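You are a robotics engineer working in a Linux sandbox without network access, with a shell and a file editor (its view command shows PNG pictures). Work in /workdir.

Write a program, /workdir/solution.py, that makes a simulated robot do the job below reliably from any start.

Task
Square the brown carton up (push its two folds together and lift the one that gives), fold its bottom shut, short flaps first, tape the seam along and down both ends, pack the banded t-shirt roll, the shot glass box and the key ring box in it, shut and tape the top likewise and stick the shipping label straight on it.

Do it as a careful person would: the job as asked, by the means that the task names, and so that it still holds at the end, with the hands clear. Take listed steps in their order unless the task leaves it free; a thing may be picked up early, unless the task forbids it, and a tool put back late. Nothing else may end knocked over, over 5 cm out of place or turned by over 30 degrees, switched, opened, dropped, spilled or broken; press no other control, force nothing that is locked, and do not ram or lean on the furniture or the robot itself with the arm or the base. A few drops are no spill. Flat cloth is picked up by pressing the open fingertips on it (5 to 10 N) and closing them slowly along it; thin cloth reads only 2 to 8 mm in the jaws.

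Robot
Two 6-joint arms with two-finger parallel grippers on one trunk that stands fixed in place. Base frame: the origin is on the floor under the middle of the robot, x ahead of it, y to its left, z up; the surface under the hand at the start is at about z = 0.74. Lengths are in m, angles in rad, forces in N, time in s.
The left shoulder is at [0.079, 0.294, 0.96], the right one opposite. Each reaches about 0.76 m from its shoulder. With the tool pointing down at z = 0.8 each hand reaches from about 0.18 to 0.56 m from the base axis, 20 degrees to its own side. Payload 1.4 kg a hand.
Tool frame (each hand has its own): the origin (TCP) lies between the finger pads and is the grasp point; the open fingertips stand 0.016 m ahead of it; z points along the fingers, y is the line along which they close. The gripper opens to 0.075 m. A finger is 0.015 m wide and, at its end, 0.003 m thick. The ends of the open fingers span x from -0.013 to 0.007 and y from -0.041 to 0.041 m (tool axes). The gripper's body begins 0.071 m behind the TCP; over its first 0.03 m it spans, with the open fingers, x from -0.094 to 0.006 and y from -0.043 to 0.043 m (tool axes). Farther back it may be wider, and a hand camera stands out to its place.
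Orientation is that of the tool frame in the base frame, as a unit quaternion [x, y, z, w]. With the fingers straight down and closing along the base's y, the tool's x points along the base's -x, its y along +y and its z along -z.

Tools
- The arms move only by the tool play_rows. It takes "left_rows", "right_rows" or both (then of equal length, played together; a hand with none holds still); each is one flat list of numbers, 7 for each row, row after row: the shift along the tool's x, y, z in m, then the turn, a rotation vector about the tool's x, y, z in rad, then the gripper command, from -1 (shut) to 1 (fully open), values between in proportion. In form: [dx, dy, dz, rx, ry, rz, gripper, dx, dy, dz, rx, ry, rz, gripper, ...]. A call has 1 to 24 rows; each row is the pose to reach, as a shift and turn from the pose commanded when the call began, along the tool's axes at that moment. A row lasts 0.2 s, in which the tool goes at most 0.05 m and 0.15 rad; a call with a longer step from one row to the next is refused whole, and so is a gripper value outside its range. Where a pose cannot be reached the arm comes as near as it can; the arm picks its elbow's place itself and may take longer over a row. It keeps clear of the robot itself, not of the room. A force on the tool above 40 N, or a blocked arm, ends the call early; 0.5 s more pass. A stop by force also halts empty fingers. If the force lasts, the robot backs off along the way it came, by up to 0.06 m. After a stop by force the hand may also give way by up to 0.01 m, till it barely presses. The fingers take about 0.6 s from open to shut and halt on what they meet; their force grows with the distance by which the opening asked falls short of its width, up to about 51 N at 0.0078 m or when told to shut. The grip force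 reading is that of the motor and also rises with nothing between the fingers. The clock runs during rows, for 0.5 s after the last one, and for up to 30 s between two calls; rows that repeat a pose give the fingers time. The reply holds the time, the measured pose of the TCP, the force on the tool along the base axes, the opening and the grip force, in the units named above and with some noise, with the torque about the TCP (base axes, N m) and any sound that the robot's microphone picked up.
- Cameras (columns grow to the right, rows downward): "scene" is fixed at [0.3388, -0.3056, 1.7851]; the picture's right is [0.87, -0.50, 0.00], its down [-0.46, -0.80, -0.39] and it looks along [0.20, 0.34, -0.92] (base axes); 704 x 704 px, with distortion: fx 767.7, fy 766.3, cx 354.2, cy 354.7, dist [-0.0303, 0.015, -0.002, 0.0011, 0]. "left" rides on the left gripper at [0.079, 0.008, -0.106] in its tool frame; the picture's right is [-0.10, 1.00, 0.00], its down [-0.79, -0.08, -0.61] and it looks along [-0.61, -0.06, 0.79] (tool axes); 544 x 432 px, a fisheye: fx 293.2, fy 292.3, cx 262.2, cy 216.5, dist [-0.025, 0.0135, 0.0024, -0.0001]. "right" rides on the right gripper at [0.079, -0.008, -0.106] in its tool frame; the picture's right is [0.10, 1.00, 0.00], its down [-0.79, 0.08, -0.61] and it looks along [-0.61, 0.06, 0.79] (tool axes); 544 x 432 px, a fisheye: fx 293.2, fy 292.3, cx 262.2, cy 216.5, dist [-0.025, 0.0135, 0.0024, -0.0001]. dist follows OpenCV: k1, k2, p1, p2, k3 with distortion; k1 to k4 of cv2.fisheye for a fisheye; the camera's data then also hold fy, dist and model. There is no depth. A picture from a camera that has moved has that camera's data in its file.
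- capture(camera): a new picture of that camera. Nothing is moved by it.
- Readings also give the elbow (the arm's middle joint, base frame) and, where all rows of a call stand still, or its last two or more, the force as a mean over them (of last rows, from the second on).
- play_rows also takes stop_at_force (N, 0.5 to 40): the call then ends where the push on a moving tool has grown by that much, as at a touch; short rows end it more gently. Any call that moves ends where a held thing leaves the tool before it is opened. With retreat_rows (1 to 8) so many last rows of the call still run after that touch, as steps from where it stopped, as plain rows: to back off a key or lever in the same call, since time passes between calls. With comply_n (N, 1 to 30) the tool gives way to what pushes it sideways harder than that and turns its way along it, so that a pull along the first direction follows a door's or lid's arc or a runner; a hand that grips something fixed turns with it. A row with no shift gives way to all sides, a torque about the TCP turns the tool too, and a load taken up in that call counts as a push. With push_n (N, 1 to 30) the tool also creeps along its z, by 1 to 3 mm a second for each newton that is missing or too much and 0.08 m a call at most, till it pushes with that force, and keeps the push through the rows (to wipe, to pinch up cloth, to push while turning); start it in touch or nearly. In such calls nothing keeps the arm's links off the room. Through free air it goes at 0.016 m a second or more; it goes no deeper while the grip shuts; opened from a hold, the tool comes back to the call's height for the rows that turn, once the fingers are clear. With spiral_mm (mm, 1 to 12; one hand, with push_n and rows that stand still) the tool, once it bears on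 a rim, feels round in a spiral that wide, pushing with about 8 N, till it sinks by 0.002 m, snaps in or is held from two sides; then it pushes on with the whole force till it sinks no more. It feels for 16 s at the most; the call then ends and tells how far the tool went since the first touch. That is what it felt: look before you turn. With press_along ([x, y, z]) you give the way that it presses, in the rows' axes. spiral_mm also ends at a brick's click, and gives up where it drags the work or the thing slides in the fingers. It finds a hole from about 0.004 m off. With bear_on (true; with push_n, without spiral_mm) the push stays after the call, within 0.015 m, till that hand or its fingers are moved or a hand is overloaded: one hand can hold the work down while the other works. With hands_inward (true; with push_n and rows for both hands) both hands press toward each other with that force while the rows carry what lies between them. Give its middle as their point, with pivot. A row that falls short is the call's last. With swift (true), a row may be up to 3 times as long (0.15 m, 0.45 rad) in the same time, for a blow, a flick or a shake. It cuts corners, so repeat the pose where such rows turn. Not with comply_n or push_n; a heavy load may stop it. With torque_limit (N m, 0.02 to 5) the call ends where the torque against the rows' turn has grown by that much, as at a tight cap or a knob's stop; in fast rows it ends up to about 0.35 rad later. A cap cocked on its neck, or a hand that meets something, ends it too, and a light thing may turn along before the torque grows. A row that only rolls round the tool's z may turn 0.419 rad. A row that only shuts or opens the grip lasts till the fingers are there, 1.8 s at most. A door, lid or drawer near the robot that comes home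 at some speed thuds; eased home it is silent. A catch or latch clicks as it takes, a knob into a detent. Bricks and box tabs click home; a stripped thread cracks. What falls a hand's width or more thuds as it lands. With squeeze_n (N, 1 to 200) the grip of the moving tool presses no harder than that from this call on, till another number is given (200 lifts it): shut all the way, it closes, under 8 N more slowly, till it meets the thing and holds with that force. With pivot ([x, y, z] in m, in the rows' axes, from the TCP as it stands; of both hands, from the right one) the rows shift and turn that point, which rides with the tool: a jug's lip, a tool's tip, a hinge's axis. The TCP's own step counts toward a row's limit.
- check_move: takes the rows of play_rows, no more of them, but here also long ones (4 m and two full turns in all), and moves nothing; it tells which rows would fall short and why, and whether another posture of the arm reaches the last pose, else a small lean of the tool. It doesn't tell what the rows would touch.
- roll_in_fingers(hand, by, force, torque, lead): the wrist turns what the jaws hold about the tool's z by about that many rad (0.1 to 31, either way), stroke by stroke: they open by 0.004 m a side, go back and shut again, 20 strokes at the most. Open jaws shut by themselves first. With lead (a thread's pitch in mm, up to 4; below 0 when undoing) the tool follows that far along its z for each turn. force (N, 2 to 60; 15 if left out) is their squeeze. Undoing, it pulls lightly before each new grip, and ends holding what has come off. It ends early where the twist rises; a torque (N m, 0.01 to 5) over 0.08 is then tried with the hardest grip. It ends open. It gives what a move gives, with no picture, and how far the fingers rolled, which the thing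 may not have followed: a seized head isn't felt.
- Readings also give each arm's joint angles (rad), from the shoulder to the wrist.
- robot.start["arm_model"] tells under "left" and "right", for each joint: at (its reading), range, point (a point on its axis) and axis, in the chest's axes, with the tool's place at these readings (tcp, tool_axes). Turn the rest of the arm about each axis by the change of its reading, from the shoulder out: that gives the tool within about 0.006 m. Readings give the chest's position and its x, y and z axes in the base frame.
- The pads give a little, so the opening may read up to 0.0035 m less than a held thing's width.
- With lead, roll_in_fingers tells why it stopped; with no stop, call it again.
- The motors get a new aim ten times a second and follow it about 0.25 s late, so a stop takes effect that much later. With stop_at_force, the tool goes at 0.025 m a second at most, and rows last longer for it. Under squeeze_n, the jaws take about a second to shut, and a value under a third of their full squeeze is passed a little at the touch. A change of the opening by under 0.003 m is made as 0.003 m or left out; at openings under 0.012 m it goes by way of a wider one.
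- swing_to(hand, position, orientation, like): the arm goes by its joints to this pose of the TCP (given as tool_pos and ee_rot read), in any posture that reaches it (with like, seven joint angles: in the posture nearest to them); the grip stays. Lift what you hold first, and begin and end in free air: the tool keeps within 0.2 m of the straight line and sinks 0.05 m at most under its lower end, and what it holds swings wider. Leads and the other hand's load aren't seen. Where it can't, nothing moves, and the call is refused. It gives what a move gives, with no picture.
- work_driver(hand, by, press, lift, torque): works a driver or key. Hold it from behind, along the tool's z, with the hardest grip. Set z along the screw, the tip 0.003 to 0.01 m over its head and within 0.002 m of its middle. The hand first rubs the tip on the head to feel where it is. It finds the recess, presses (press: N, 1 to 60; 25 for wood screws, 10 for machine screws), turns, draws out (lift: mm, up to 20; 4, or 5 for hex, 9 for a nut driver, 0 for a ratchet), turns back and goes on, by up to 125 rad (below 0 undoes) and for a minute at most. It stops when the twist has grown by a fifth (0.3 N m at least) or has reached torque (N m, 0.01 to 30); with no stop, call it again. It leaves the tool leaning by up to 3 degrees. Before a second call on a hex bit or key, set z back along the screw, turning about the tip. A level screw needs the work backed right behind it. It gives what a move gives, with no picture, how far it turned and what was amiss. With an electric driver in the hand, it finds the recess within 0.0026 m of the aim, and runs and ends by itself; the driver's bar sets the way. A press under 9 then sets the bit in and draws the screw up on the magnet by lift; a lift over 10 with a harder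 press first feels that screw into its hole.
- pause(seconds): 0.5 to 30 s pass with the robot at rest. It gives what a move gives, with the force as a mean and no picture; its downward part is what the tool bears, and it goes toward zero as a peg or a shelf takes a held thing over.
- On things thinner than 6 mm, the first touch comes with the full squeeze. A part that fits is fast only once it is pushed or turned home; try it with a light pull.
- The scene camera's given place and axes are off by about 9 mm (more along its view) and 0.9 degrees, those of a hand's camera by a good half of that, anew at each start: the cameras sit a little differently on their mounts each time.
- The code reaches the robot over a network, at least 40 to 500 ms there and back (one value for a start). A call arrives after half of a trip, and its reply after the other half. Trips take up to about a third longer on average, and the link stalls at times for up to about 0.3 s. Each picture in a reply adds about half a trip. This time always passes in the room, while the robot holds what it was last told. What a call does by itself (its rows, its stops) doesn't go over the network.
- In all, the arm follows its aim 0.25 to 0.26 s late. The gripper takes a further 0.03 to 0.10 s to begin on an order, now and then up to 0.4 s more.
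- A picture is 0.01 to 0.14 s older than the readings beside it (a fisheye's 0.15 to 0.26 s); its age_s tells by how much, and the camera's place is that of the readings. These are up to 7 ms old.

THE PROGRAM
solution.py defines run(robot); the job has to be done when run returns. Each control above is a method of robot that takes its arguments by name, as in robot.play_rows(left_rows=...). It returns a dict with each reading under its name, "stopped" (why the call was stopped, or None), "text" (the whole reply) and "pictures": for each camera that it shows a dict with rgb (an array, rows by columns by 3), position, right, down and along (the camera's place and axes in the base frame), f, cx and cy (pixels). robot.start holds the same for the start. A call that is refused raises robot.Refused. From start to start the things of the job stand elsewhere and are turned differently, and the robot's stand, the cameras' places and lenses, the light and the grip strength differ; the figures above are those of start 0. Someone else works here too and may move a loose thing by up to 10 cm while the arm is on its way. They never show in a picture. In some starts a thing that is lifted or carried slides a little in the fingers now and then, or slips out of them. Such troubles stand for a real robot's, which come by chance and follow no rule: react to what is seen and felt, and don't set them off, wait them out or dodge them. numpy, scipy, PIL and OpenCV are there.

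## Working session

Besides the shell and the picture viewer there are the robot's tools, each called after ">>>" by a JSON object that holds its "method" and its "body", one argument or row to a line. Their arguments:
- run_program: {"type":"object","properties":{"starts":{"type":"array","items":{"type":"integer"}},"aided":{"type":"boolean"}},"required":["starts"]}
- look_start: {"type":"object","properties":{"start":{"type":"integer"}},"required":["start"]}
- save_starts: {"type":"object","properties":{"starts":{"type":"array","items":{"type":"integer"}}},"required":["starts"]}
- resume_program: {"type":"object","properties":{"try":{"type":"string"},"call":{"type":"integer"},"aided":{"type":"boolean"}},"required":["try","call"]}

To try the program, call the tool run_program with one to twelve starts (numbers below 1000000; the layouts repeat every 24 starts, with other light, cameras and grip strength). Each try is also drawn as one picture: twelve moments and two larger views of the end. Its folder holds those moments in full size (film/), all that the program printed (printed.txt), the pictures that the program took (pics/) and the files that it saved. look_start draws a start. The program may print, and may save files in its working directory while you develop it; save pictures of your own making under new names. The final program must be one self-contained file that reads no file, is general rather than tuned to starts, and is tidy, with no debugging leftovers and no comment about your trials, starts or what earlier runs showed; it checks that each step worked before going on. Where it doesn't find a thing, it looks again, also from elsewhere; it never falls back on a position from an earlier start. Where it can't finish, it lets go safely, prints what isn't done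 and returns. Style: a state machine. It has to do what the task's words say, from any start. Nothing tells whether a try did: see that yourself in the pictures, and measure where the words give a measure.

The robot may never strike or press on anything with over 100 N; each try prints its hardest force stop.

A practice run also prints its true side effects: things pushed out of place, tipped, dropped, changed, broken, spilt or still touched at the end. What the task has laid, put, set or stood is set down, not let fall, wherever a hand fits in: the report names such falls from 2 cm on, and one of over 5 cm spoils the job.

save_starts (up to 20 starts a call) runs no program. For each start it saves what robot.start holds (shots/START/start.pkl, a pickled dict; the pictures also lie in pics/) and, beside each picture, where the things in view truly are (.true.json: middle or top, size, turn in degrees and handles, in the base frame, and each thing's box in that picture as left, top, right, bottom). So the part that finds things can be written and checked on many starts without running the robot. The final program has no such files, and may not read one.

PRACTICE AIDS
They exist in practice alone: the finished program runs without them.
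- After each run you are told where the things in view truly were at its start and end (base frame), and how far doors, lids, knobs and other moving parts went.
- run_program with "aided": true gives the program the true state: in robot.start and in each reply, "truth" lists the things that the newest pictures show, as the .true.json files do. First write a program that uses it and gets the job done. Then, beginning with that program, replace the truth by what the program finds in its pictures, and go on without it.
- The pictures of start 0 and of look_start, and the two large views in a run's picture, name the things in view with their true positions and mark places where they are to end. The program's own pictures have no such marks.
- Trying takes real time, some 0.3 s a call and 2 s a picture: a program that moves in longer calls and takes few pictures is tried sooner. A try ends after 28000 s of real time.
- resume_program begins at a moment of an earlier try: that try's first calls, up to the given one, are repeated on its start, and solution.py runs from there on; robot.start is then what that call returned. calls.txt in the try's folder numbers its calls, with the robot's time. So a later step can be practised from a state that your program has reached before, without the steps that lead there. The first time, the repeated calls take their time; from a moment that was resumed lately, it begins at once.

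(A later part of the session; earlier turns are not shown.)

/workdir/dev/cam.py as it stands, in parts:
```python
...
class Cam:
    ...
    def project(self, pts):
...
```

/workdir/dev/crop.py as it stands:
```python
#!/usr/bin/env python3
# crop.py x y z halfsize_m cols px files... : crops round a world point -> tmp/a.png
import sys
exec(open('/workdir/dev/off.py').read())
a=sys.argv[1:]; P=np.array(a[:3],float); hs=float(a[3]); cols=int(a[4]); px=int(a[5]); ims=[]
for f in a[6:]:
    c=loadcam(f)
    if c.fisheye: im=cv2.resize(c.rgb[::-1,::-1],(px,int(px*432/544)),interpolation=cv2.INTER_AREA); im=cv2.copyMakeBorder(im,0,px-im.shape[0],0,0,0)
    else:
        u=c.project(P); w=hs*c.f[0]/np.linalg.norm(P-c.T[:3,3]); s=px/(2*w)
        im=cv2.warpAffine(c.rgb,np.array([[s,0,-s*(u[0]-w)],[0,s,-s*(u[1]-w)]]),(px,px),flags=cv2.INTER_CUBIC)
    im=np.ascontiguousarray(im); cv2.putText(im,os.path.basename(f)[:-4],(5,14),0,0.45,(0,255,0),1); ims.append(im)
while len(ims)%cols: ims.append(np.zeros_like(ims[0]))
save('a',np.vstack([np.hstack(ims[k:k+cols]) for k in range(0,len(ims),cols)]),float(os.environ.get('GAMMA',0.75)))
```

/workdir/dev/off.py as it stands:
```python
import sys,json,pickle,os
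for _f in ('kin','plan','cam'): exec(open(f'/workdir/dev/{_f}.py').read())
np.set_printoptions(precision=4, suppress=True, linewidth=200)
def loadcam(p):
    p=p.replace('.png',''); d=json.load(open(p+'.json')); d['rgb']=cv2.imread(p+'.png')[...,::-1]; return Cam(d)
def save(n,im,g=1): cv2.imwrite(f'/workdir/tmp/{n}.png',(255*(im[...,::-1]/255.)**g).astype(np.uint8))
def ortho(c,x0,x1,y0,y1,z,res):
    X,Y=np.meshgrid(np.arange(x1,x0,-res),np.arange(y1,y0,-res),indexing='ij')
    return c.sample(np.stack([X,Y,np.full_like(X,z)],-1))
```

```bash
cd /workdir; dev/show | sed 's/[a-z]*B=[0-9]* //g; s/[a-z]*wall=[0-9]* //g; s/x \[-0.9.*//' | cut -c1-160; R=$(dev/last); python3 dev/crop.py 0.41 0.0 0.85 0.22 4 340 $(ls $R/pics/*.png | tail -12)
```

```text
/workdir/runs/062_start14/
!!REACH left 0.02 [ 1.1669  0.2882  2.8009 -1.5184  1.5746 -0.1396] [ 0.2266 -0.0726  0.928 ]
table roller (array([-129.,    4., -103.]), 99) [0.2 0.5 3.4]
 #366 t=717 backT=89 frontT=90 leftT=90 rightT=90 | c [0.41  0.008 0.792] 
      true roller [-134.  -21.  -90.] a 100 handle [-209.    0.  134.]
   >> heard: rip
touch roller (array([-108.,    7.,  -76.]), 95) [-5.6 -0.7 -2.9]
 #369 t=722 backT=89 frontT=90 leftT=90 rightT=90 | c [0.409 0.008 0.792] 
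      true roller [-120.  -11.  -66.] a 96 handle [-177.    2.  163.]
   >> heard: rip, snap, rip
wall roller (array([-106.,   -1.,  -21.]), 95) [-4.4 -2.  -7.9]
   >> heard: snap, rip
edge roller (array([-70.,   7.,   1.]), 97) [-2.4  1.  -2.6]
top roller (array([-56.,   5.,   0.]), 98) [-0.7 -1.4  1.7]
 #373 t=730 backT=90 frontT=90 leftT=90 rightT=90 | c [0.409 0.008 0.792] 
      true roller [-64. -16.  14.] a 99 handle [-135.    1.  239.]
aside
50 roller (array([59.,  2.,  9.]), 50) [ 2.7 -1.   0.8]
 #379 t=744 backT=90 frontT=53 leftT=90 rightT=90 | c [0.409 0.008 0.792] 
      true roller [ 49. -16.  12.] a 53 handle [163.  -1. 219.]
hold l [0.555 0.072 1.024] e[-1  2  3] F[-2  0  2] | r [ 0.355 -0.042  0.86 ] e[ -7 -16  -3] F[ 1 -2 19] 
45 roller (array([92.,  5., 10.]), 41) [-10.4   1.    0.7]
dropped 0.230 roller (array([132.,   8., -13.]), 44) [-5.9  0.6 -4.2]
 #388 t=756 backT=90 frontT=53 leftT=90 rightT=90 | c [0.408 0.009 0.792] 
      true roller [123.  -7. -14.] a 47 handle [259.  -0. 179.]
   >> heard: rip
round roller (array([125.,   5., -15.]), 42) [ 1.8  1.  -3.6]
back up roller (array([125.,   5.,  -9.]), 42) [10.8  1.3 -5.4]
   >> heard: rip, snap, rip
down roller (array([125.,   3., -68.]), 42) [ 2.1  1.7 -2.2]
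 #392 t=764 backT=90 frontT=52 leftT=90 rightT=90 | c [0.408 0.009 0.792] 
      true roller [121. -14. -68.] a 46 handle [260.   0. 123.]
   >> heard: snap
off roller (array([174.,   7.,  53.]), 59) [-10.9   0.7  -7.1]
 #394 t=768 backT=90 frontT=52 leftT=90 rightT=90 | c [0.408 0.01  0.792] 
      true roller [169.  -9.  54.] a 62 handle [248.   1. 277.]
 #399 t=780 frontT=52 leftT=87 rightT=87 | c [0.41  0.013 0.792] 
      true roller [333. 419.  38.] a -172 handle [107. 218. -29.]
 #405 t=788 backT=47 frontT=52 leftT=87 rightT=87 | c [0.411 0.013 0.792] 
{'name': 'red tape gun', 'centre': [0.44, 0.346, 0.769], 'size': [0.307, 0.125, 0.058], 'yaw': 70.0, 'tilt': 0, 'foot_top_z': [0.74, 0.798], 'handles': [[0.425,
407 791.5 s capture
```

View /workdir/tmp/a.png

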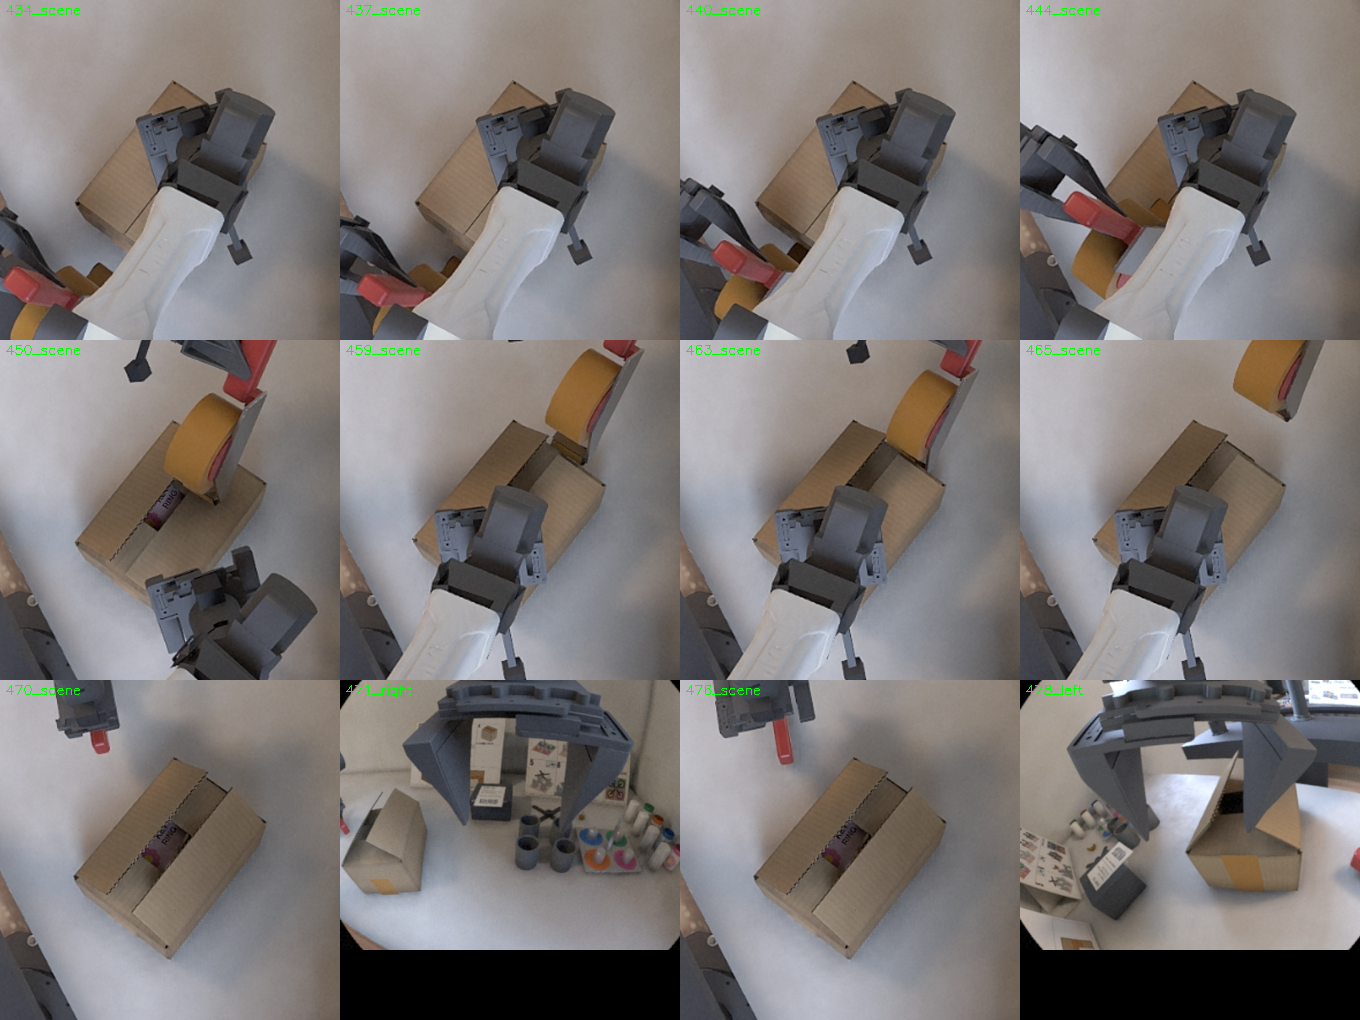

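```bash
cd /workdir; R=$(dev/last); python3 - <<'E'
exec(open('/workdir/dev/off.py').read())
R='/workdir/runs/062_start14/pics/'
ims=[]
for f,P in (('444_scene',[0.34,-0.02,0.85]),('450_scene',[0.34,-0.02,0.85]),('471_right',[0.32,-0.02,0.81]),('478_left',[0.51,0.05,0.81])):
    c=loadcam(R+f); u=c.project(np.array(P)); s=2.6 if 'scene' in f else 2.4; k=-1 if c.fisheye else 1
    ims.append(cv2.warpAffine(c.rgb,np.array([[k*s,0,170-k*s*u[0]],[0,k*s,170-k*s*u[1]]]),(340,340),flags=cv2.INTER_CUBIC))
save('a',np.hstack(ims),0.7)
E
grep -h "heard\|roller" runs/054*/log.txt runs/056*/log.txt | cut -c1-100 | head -60; sed -n 360,380p $R/calls.txt
```

```text
touch roller (array([-106.,   17.,  -69.]), 95) [-3.  -2.9 -4.5]
   >> heard: rip
wall roller (array([-105.,   10.,  -25.]), 95) [-3.3 -2.2 -6.3]
   >> heard: rip
edge roller (array([-73.,  17.,  -0.]), 97) [-1.3  0.1  0.4]
      true roller [-86.  -4.  12.] a 98 handle [-150.   18.  240.]
   >> heard: rip
top roller (array([-61.,  16.,  -1.]), 98) [-2.4 -0.6  4.2]
      true roller [-73.  -1.  12.] a 99 handle [-140.   17.  239.]
   >> heard: rip, rip
45 roller (array([86., 10.,  9.]), 45) [-7.1 -0.4 -1.1]
      true roller [77. -4. 12.] a 47 handle [211.   9. 207.]
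edge roller (array([87., 17., 11.]), 36) [ 8.5 -1.5  1.2]
   >> heard: rip, rip
down roller (array([40., 12.,  5.]), 31) [-0.6  0.9  5.8]
      true roller [28.  3. 12.] a 32 handle [210.  10. 163.]
   a 50 roller (array([42., 21., 11.]), 41) [-0.1  0.7 -4.4]
   a 57 roller (array([46., 21., 10.]), 50) [ 8.4 -1.6 -1.2]
   a 64 roller (array([43., 19.,  8.]), 57) [ 7.6 -1.3 -2.4]
   a 71 roller (array([42., 19.,  6.]), 64) [ 5.1 -0.9 -0.3]
   a 78 roller (array([44., 17.,  5.]), 72) [ 5.8 -0.8 -0.4]
      true roller [37.  7. 13.] a 74 handle [ 71.   9. 247.]
off roller (array([123.,  15.,   2.]), 78) [-7.7  1.7 -6.4]
      true roller [119.  -1.  52.] a 80 handle [127.  13. 288.]
   >> heard: snap
      true roller [345. 425. -25.] a -172 handle [119. 225. -91.]
   >> heard: rip, rip
50 roller (array([60., 11.,  7.]), 51) [-5.4 -0.1  0.3]
   >> heard: rip
45 roller (array([92., 11.,  9.]), 42) [-7.3  0.3  0.7]
   s 0.100 roller (array([96., 12.,  9.]), 42) [-4.8  0.2  0.4]
   s 0.105 roller (array([102.,  11.,   9.]), 42) [-3.5 -1.2  0.3]
   >> heard: rip
   s 0.110 roller (array([106.,  12.,   9.]), 42) [-3.6 -0.9  1.7]
   s 0.115 roller (array([112.,  12.,   9.]), 42) [-4.8 -0.8  0. ]
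   s 0.120 roller (array([116.,  12.,   9.]), 42) [-5.5 -1.5 -0.6]
   s 0.125 roller (array([133.,  14., -11.]), 44) [-0.8 -0.4 -3.3]
      true roller [125.  -0. -13.] a 47 handle [260.  10. 181.]
   >> heard: rip
round roller (array([125.,  12., -15.]), 42) [10.   0.7 -3.6]
back up roller (array([124.,  11., -12.]), 42) [ 8.   1.1 -3.7]
   >> heard: rip
down roller (array([124.,  11., -39.]), 43) [ 3.4  2.2 -1.2]
   >> heard: rip
down roller (array([124.,  12., -71.]), 43) [ 5.5  1.2 -3.1]
      true roller [121.  -1. -70.] a 46 handle [260.  11. 122.]
   a 50 roller (array([129.,  13., -70.]), 49) [11.1  2.  -3.2]
   a 57 roller (array([134.,  10., -65.]), 57) [-1.1  2.8 -1.5]
   a 64 roller (array([136.,   9., -58.]), 65) [9.5 2.8 0.7]
   a 71 roller (array([138.,   6., -51.]), 73) [ 8.3  3.6 -1.1]
   a 78 roller (array([139.,   4., -45.]), 81) [9.5 1.8 2. ]
      true roller [140. -11. -34.] a 84 handle [130.  18. 202.]
off roller (array([172.,  11., -65.]), 80) [-8.9  0.6 -3.9]
   >> heard: snap
      true roller [165.  -1.  50.] a 82 handle [167.  12. 287.]
      true roller [351. 421. -58.] a -178 handle [119. 223. -99.]
360 708.5 s play_rows
361 709.0 s capture
362 712.7 s play_rows
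363 713.1 s capture
364 714.9 s play_rows
365 717.3 s play_rows
366 717.7 s capture
367 719.7 s play_rows
368 722.0 s play_rows
369 722.4 s capture
370 725.2 s play_rows
371 728.5 s play_rows
372 730.1 s play_rows
373 730.5 s capture
374 732.7 s play_rows
375 734.0 s play_rows
376 736.3 s play_rows
377 740.0 s play_rows
378 743.7 s play_rows
379 744.2 s capture
380 745.9 s play_rows
```

View /workdir/tmp/a.png

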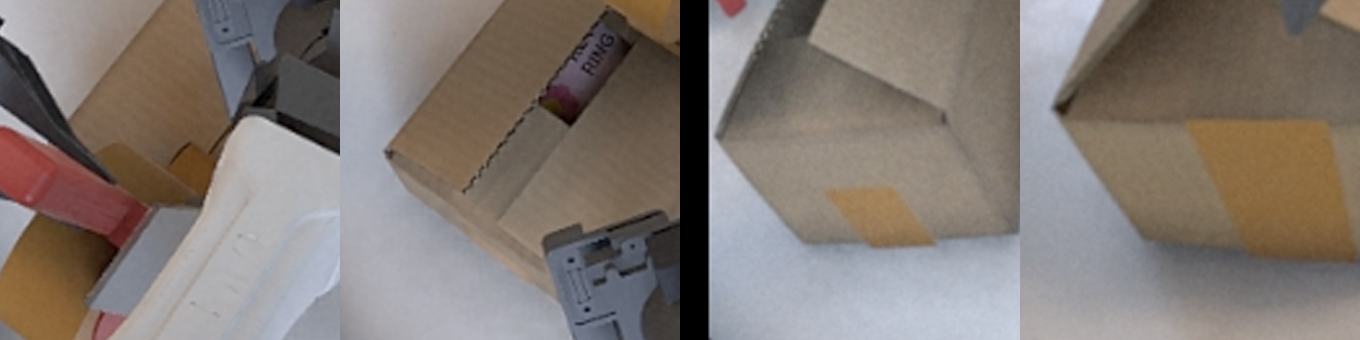

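```bash
cd /workdir && ls && ls dev && wc -l dev/*.py
```

```text
__pycache__
dev
pics
runs
shots
solution.py
start0
tmp
cam.py
crop.py
dbg.py
dry
e1.py
e10.py
e11.py
e12.py
e13.py
e14.py
e15.py
e16.py
e17.py
e18.py
e19.py
e2.py
e20.py
e21.py
e22.py
e23.py
e24.py
e25.py
e26.py
e27.py
e28.py
e29.py
e3.py
e30.py
e31.py
e32.py
e33.py
e34.py
e35.py
e36.py
e37.py
e38.py
e39.py
e4.py
e40.py
e5.py
e6.py
e7.py
e8.py
e9.py
flaps.py
gun.py
kin.py
last
mk.sh
mont.py
off.py
plan.py
rig.py
show
steps.py
    47 dev/cam.py
    14 dev/crop.py
   152 dev/dbg.py
    18 dev/e1.py
    44 dev/e10.py
    32 dev/e11.py
    24 dev/e12.py
    24 dev/e13.py
    27 dev/e14.py
    22 dev/e15.py
    27 dev/e16.py
    19 dev/e17.py
    33 dev/e18.py
    18 dev/e19.py
    25 dev/e2.py
    20 dev/e20.py
    20 dev/e21.py
    22 dev/e22.py
    25 dev/e23.py
    13 dev/e24.py
    45 dev/e25.py
    61 dev/e26.py
    17 dev/e27.py
    31 dev/e28.py
    28 dev/e29.py
    13 dev/e3.py
    22 dev/e30.py
    26 dev/e31.py
    20 dev/e32.py
    30 dev/e33.py
    30 dev/e34.py
    30 dev/e35.py
    25 dev/e36.py
    21 dev/e37.py
    33 dev/e38.py
    13 dev/e39.py
    26 dev/e4.py
     5 dev/e40.py
    26 dev/e5.py
    22 dev/e6.py
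    16 dev/e7.py
    31 dev/e8.py
    61 dev/e9.py
    50 dev/flaps.py
    45 dev/gun.py
   112 dev/kin.py
    13 dev/mont.py
     9 dev/off.py
   119 dev/plan.py
   119 dev/rig.py
    81 dev/steps.py
  1806 total
```

```bash
cd /workdir && cat dev/kin.py dev/plan.py dev/rig.py
```

```text
import numpy as np
from scipy.spatial.transform import Rotation as Rot

UP = np.array([0.0, 0.0, 1.0])


def unit(v):
    v = np.asarray(v, float)
    return v / np.linalg.norm(v)


def rot(axis, angle):
    return Rot.from_rotvec(unit(axis) * angle).as_matrix()


def pose(p, R=None):
    T = np.eye(4)
    T[:3, 3] = p
    if R is not None:
        T[:3, :3] = R
    return T


def axes_zx(z, x):
    """Rotation whose z is the given direction and whose x lies as near as can be to the second."""
    z = unit(z)
    x = unit(np.asarray(x, float) - np.dot(x, z) * z)
    return np.column_stack([x, np.cross(z, x), z])


def axes_zy(z, y):
    z = unit(z)
    y = unit(np.asarray(y, float) - np.dot(y, z) * z)
    return np.column_stack([np.cross(y, z), y, z])


def moved(T, shift):
    T = T.copy()
    T[:3, 3] += shift
    return T


def turned(T, axis, angle, about):
    R = rot(axis, angle)
    about = np.asarray(about, float)
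    return pose(about - R @ about, R) @ T


def inv(T):
    return pose(-T[:3, :3].T @ T[:3, 3], T[:3, :3].T)


def apply(T, pts):
    return np.asarray(pts, float) @ T[:3, :3].T + T[:3, 3]


def gap(A, B):
    """Distance and angle between two poses."""
    return np.linalg.norm(B[:3, 3] - A[:3, 3]), Rot.from_matrix(A[:3, :3].T @ B[:3, :3]).magnitude()


def blend(A, B, t):
    turn = Rot.from_matrix(A[:3, :3].T @ B[:3, :3]).as_rotvec()
    return pose(A[:3, 3] + t * (B[:3, 3] - A[:3, 3]), A[:3, :3] @ Rot.from_rotvec(t * turn).as_matrix())


SIDE = {"left": 1.0, "right": -1.0}
UPPER, FORE, FORE_BEND, WRIST = 0.264, float(np.hypot(0.245, 0.06)), float(np.arctan2(0.06, 0.245)), 0.074
WRIST_IN_TOOL = np.array([-0.044, 0.0, -0.1663])
LOW = np.array([-2.583, -1.536, 0.035, -1.536, 0.035, -2.059])
HIGH = np.array([3.019, 2.059, 3.054, 1.536, 3.107, 2.059])
STIFFNESS = np.array([80.0, 80.0, 80.0, 10.0, 10.0, 10.0])


def solve(hand, T):
    """Joint angles for a tool pose, the room left to the nearest limit (rad, below 0: out of reach), and the joints' places."""
    s = SIDE[hand]
    base = np.array([0.06, 0.3 * s, 0.96])
    wrist = T[:3, 3] + T[:3, :3] @ WRIST_IN_TOOL
    az = np.arctan2(wrist[1] - base[1], wrist[0] - base[0])
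    out, side = np.array([np.cos(az), np.sin(az), 0.0]), np.array([-np.sin(az), np.cos(az), 0.0])
    z = T[:3, 2]
    yaw = np.arcsin(np.clip(z @ side, -1, 1))
    pitch = np.arctan2(-z[2], z @ out)
    if pitch < -1.6:
        pitch += 2 * np.pi
    normal = np.sin(pitch) * out + np.cos(pitch) * UP
    shoulder = base + 0.02 * out
    knuckle = wrist - WRIST * (np.cos(pitch) * out - np.sin(pitch) * UP)
    r, h = (knuckle - shoulder) @ out, knuckle[2] - shoulder[2]
    far = np.hypot(r, h)
    bend = np.arccos(np.clip((far ** 2 - UPPER ** 2 - FORE ** 2) / (2 * UPPER * FORE), -1, 1))
    q2 = np.arctan2(r, h) - np.arctan2(FORE * np.sin(bend), UPPER + FORE * np.cos(bend))
    q3 = bend + FORE_BEND
    roll = np.arctan2(np.cross(-normal, T[:3, 0]) @ z, -normal @ T[:3, 0])
    q = np.array([-s * az, q2, q3, pitch - q2 - q3 + np.pi / 2, np.pi / 2 + s * yaw, -s * roll])
    room = min((q - LOW).min(), (HIGH - q).min(), 12.0 * (UPPER + FORE - far))
    elbow = shoulder + UPPER * (np.sin(q2) * out + np.cos(q2) * UP)
    return q, room, (shoulder, elbow, knuckle, wrist)


HAND_BALLS = np.array([[-0.044, 0, -0.125, 0.071], [-0.044, 0, -0.085, 0.042], [0.085, 0, -0.11, 0.032], [0, 0, 0, 0.035]])


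def reach(hand, T):
    """Room to the joints' limits (rad) or to the robot's own stand (0.1 for each cm), whichever is less."""
    _, room, (_, _, knuckle, wrist) = solve(hand, T)
    balls = np.vstack([np.column_stack([apply(T, HAND_BALLS[:, :3]), HAND_BALLS[:, 3]]), [*knuckle, 0.04], [*wrist, 0.04]])
    x, y, z, r = balls.T
    bench = np.hypot(np.maximum(x - 0.16, 0), np.maximum(z - 0.841, 0)) - r
    block = np.sqrt(np.maximum(x - 0.098, 0) ** 2 + np.maximum(np.abs(np.abs(y) - 0.3) - 0.06, 0) ** 2 + np.maximum(z - 1.0, 0) ** 2) - r
    return min(room, 10 * min(bench.min(), block.min(), (x - r).min() - 0.06))
TABLE = 0.74


def forward(hand, q):
    """Tool poses and the places of shoulder, elbow, knuckle and wrist for rows of joint angles."""
    s = SIDE[hand]
    az, pitch = -s * q[..., 0:1], q[..., 1:4].sum(-1, keepdims=True) - np.pi / 2
    yaw, roll = s * (q[..., 4:5] - np.pi / 2), -s * q[..., 5:6]
    out = np.concatenate([np.cos(az), np.sin(az), 0 * az], -1)
    side = np.cross(UP, out)

    def raised(angle):
        return np.sin(angle) * out + np.cos(angle) * UP
    shoulder = np.array([0.06, 0.3 * s, 0.96]) + 0.02 * out
    elbow = shoulder + UPPER * raised(q[..., 1:2])
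    knuckle = elbow + FORE * raised(q[..., 1:2] + q[..., 2:3] - FORE_BEND)
    wrist = knuckle + WRIST * raised(pitch + np.pi / 2)
    z = np.cos(yaw) * raised(pitch + np.pi / 2) + np.sin(yaw) * side
    x = -np.cos(roll) * raised(pitch) - np.sin(roll) * np.cross(z, raised(pitch))
    T = np.zeros(q.shape[:-1] + (4, 4))
    T[..., :3, :3] = np.stack([x, np.cross(z, x), z], -1)
    T[..., :3, 3] = wrist - T[..., :3, :3] @ WRIST_IN_TOOL
    T[..., 3, 3] = 1
    return T, (shoulder, elbow, knuckle, wrist)


def hand_balls(opening):
    """The gripper as balls (x, y, z, radius) in the tool's frame."""
    w = opening / 2
    finger = np.array([[-0.003, w + 0.002, 0.006, 0.010], [-0.008, w + 0.004, -0.015, 0.014], [-0.028, w + 0.004, -0.018, 0.012],
                       [-0.012, w + 0.007, -0.045, 0.018], [-0.047, w + 0.007, -0.047, 0.018],
                       [-0.018, w + 0.007, -0.078, 0.024], [-0.070, w + 0.007, -0.078, 0.024]])
    body = [[-0.044, 0, -0.088, 0.042], [-0.044, 0, -0.125, 0.055], [0.035, 0, -0.118, 0.018], [0.085, 0, -0.11, 0.03]]
    return np.vstack([finger, finger * [1, -1, 1, 1], body])


def arm_balls(hand, q, tool):
    """Centres and radii of the balls that stand for an arm, with those of its tool last."""
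    T, (shoulder, elbow, knuckle, wrist) = forward(hand, q)
    links = [(shoulder + elbow) / 2] + [elbow + t * (knuckle - elbow) for t in (0, 0.2, 0.4, 0.6, 0.8, 1)] + [wrist]
    held = tool[:, :3] @ np.swapaxes(T[..., :3, :3], -1, -2) + T[..., None, :3, 3]
    return np.concatenate([np.stack(links, -2), held], -2), np.concatenate([[0.05, 0.05, 0.04, 0.04, 0.04, 0.04, 0.06, 0.06], tool[:, 3]])


def box(T, low, high):
    """An obstacle that spans low to high in the frame T."""
    low, high = np.asarray(low, float), np.asarray(high, float)
    return T @ pose((low + high) / 2), np.abs(high - low) / 2


STAND = [box(np.eye(4), [-0.3, -0.8, 0.5], [0.16, 0.8, 0.84]), box(np.eye(4), [-0.3, -0.2, 0.5], [0.06, 0.2, 1.5])]


def clearances(hand, q, tool, boxes, other=None):
    """Least distances (m) of an arm from the table, the stand, each box and the other arm's balls."""
    centres, radii = arm_balls(hand, q, tool)
    out = [(centres[..., 2] - radii).min(-1) - TABLE]
    shoulder = box(np.eye(4), [0, 0.24 * SIDE[hand], 0.8], [0.098, 0.36 * SIDE[hand], 1.0])
    for first, (T, half) in [(6, b) for b in STAND + [shoulder]] + [(0, b) for b in boxes]:
        d = np.abs((centres[..., first:, :] - T[:3, 3]) @ T[:3, :3]) - half
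        out.append((np.linalg.norm(np.maximum(d, 0), axis=-1) + np.minimum(d.max(-1), 0) - radii[first:]).min(-1))
    if other is not None:
        square = (centres ** 2).sum(-1)[..., None] + (other[0] ** 2).sum(-1) - 2 * centres @ other[0].T
        out.append((np.sqrt(np.maximum(square, 0)) - radii[:, None] - other[1]).min((-1, -2)))
    return np.stack(out, -1)


def find_way(hand, start, goal, tool, boxes, other, margin=0.025):
    """Rows of joint angles that lead from start to goal round the obstacles, and how far they cut into the margin."""
    ends = np.array([solve(hand, T)[0] for T in (start, goal)])
    tight = np.minimum(clearances(hand, ends, tool, boxes, other), margin)
    end_balls = arm_balls(hand, ends, tool)[0]
    t = np.linspace(0, 1, 12, endpoint=False)[:, None]

    def lay(vias):
        knots = [np.broadcast_to(ends[0], vias[:, 0].shape), *np.swapaxes(vias, 0, 1), np.broadcast_to(ends[1], vias[:, 0].shape)]
        return np.concatenate([a[:, None] + t * (b - a)[:, None] for a, b in zip(knots, knots[1:])] + [knots[-1][:, None]], 1)

    def judge(vias):
        q = lay(vias)
        centres = arm_balls(hand, q, tool)[0]
        away = [np.linalg.norm(centres - e, axis=-1).max(-1)[..., None] for e in end_balls]
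        wanted = np.minimum(margin, np.minimum(*[c + 0.12 * d for c, d in zip(tight, away)]))
        cut = np.maximum(wanted - clearances(hand, q, tool, boxes, other), 0).max(-1)
        ahead = (centres[..., 7, :2] - [0.06, 0.3 * SIDE[hand]]) * np.stack([np.cos(q[..., 0]), -SIDE[hand] * np.sin(q[..., 0])], -1)
        cut = np.maximum(cut, 0.07 - ahead.sum(-1))
        steps = np.linalg.norm(np.diff(centres, axis=1), axis=-1).max(-1)
        return steps.sum(1) + 2 * (steps ** 2).sum(1) + 60 * cut.max(1) + 10 * cut.sum(1), cut.max(1)

    best = np.array([[ends[0] + k / 4 * (ends[1] - ends[0]) for k in (1, 2, 3)]])
    cost, cut = judge(best)
    dice = np.random.default_rng(0)
    for k in range(60):
        if cut[0] < 0.002 and (k == 0 or k > 8):
            break
        spread = dice.choice([0.03, 0.08, 0.2, 0.5], (48, 1, 1))
        noise = dice.normal(size=(48, 1, 6)) + dice.normal(size=(48, 3, 6))
        tries = np.clip(best + spread * noise * (dice.random((48, 3, 1)) < 0.6), LOW + 0.06, HIGH - 0.06)
        tries[..., 2] = np.maximum(tries[..., 2], 0.55)
        costs, cuts = judge(tries)
        i = int(np.argmin(costs))
        if costs[i] < cost[0]:
            best, cost, cut = tries[i:i + 1], costs[i:i + 1], cuts[i:i + 1]
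    return lay(best)[0], float(cut[0])


def thinned(poses, step=0.04, turn=0.13):
    """The same way in as few rows as the limits of a row allow."""
    fine = [poses[0]]
    for A, B in zip(poses, poses[1:]):
        d, a = gap(A, B)
        n = int(5 * max(d / step, a / turn)) + 1
        fine += [blend(A, B, (i + 1) / n) for i in range(n)]
    rows = [fine[0]]
    for T, following in zip(fine[1:], fine[2:]):
        d, a = gap(rows[-1], following)
        if d > step or a > turn:
            rows.append(T)
    return rows[1:] + [fine[-1]]
HANDS = ("left", "right")
FINGERTIP = np.array([0.0, 0.0, 0.016])


class Rig:
    """The two arms, moved by absolute tool poses, with their give under loads and pushes allowed for."""

    def __init__(self, robot):
        self.robot = robot
        self.last = robot.start
        self.cmd = {h: self.at(h) for h in HANDS}
        self.sent = dict(self.cmd)
        self.grip = {h: float(np.clip(self.last[h + "_finger_gap"] / 0.0375 - 1, -1, 1)) for h in HANDS}
        self.push = {h: np.zeros(3) for h in HANDS}
        self.load, self.weight, self.point = {}, {}, {}
        for h in HANDS:
            self.carry(h)

    def carry(self, hand, balls=np.zeros((0, 4)), weight=0.0, middle=FINGERTIP, point=FINGERTIP):
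        """Tells what a hand holds: its shape, its weight, its centre of mass and the point that does the pushing."""
        self.load[hand], self.weight[hand], self.point[hand] = balls, (weight, middle), point

    def at(self, hand):
        return pose(self.last[hand + "_tool_pos"], Rot.from_quat(self.last[hand + "_ee_rot"]).as_matrix())

    def force(self, hand):
        return np.array(self.last[hand + "_force"])

    def opening(self, hand):
        return self.last[hand + "_finger_gap"]

    def aim(self, hand, T, push):
        """The pose to ask for so that the tool is at T while it bears its load and exerts the push."""
        weight, middle = self.weight[hand]
        if not weight and not push.any():
            return T
        q = solve(hand, T)[0]
        near = forward(hand, q + np.vstack([np.zeros(6), 1e-5 * np.eye(6)]))[0]
        work = (near @ [*middle, 1])[:, 2] * weight + (near @ [*self.point[hand], 1])[:, :3] @ push
        return T @ inv(near[0]) @ forward(hand, q + (work[1:] - work[0]) / 1e-5 / STIFFNESS)[0]

    def rows(self, paths, grips=None, pushes=None, **options):
        """Plays equally long lists of poses; returns why it was stopped, or None."""
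        count = len(next(iter(paths.values())))
        grips = {h: (grips or {}).get(h, [self.grip[h]] * count) for h in paths}
        pushes = {h: (pushes or {}).get(h, [self.push[h]] * count) for h in paths}
        table, before = [], dict(self.sent)
        for k in range(count):
            aims = {h: self.aim(h, paths[h][k], pushes[h][k]) for h in paths}
            n = int(max(max(d / 0.049, a / 0.148) for d, a in (gap(before[h], aims[h]) for h in paths))) + 1
            table += [{h: (blend(before[h], aims[h], (i + 1) / n), float(grips[h][k])) for h in paths} for i in range(n)]
            before = aims
        for part in np.array_split(np.arange(len(table)), -(-len(table) // 24)):
            args = {}
            for h in paths:
                back, flat = inv(self.sent[h]), []
                for k in part:
                    self.sent[h], self.grip[h] = table[k][h]
                    D = back @ self.sent[h]
                    flat += [*D[:3, 3], *Rot.from_matrix(D[:3, :3]).as_rotvec(), self.grip[h]]
                args[h + "_rows"] = [round(float(v), 6) for v in flat]
            self.last = self.robot.play_rows(**args, **options)
            why = self.last["stopped"] or ("out of reach" if "out of reach" in self.last["text"] else None)
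            if why:
                for h in paths:
                    self.cmd[h], self.sent[h], self.push[h] = self.at(h), self.at(h), np.zeros(3)
                return why
        for h in paths:
            self.cmd[h], self.push[h] = paths[h][-1], pushes[h][-1]
        return None

    def go(self, step=0.04, turn=0.14, hold=0, jaws=None, push=None, **kw):
        """Moves the named hands through their lists of poses together, at most `step` m and `turn` rad a row.

        `push` gives for a hand the force to exert at each of its poses, or one force for all."""
        ways = {h: kw.pop(h) for h in HANDS if kw.get(h) is not None}
        kw = {k: v for k, v in kw.items() if k not in HANDS}
        ways = {h: [w] if isinstance(w, np.ndarray) else list(w) for h, w in ways.items()}
        for h, width in (jaws or {}).items():
            self.grip[h] = float(np.clip(width / 0.0375 - 1, -1, 1))
        for h in [*(jaws or {}), *(push or {})]:
            ways.setdefault(h, [self.cmd[h]])
        legs = max(len(w) for w in ways.values())
        ways = {h: [self.cmd[h]] + w + [w[-1]] * (legs - len(w)) for h, w in ways.items()}
        forces = {h: [self.push[h], *np.broadcast_to(np.asarray((push or {}).get(h, self.push[h]), float), (legs, 3))] for h in ways}
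        paths, pushes = {h: [] for h in ways}, {h: [] for h in ways}
        for k in range(legs):
            gaps = [gap(w[k], w[k + 1]) for w in ways.values()]
            change = max(np.linalg.norm(f[k + 1] - f[k]) for f in forces.values())
            n = max(1, int(np.ceil(max(change / 3, *(max(d / step, a / turn) for d, a in gaps)) - 1e-6)))
            for h, w in ways.items():
                paths[h] += [blend(w[k], w[k + 1], (i + 1) / n) for i in range(n)]
                pushes[h] += [forces[h][k] + (i + 1) / n * (forces[h][k + 1] - forces[h][k]) for i in range(n)]
        return self.rows({h: p + [p[-1]] * hold for h, p in paths.items()}, None, {h: p + [p[-1]] * hold for h, p in pushes.items()}, **kw)

    def picture(self, camera):
        reply = self.robot.capture(camera=camera)
        self.seen = reply
        return reply["pictures"][camera]

    def tool(self, hand):
        """The balls of a gripper, as it is told to stand, and of what it holds."""
        return np.vstack([hand_balls(max(self.opening(hand), (self.grip[hand] + 1) * 0.0375)), self.load[hand]])

    def other_arm(self, hand):
        other = HANDS[hand == "left"]
        return arm_balls(other, solve(other, self.cmd[other])[0], self.tool(other))

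    def travel(self, hand, goal, boxes, width=None, margin=0.025, **options):
        """Takes one hand to a pose through free air."""
        if width is not None:
            self.grip[hand] = float(np.clip(width / 0.0375 - 1, -1, 1))
        q, cut = find_way(hand, self.cmd[hand], goal, self.tool(hand), boxes, self.other_arm(hand), margin)
        if cut > 0.004: log("!!CUT", hand, round(cut, 3))
        if cut > 0.7 * margin:
            return "no free way"
        self.push[hand] = np.zeros(3)
        way = [self.cmd[hand], *forward(hand, q[1:-1])[0], goal]
        return self.rows({hand: thinned(way, **options)})
```

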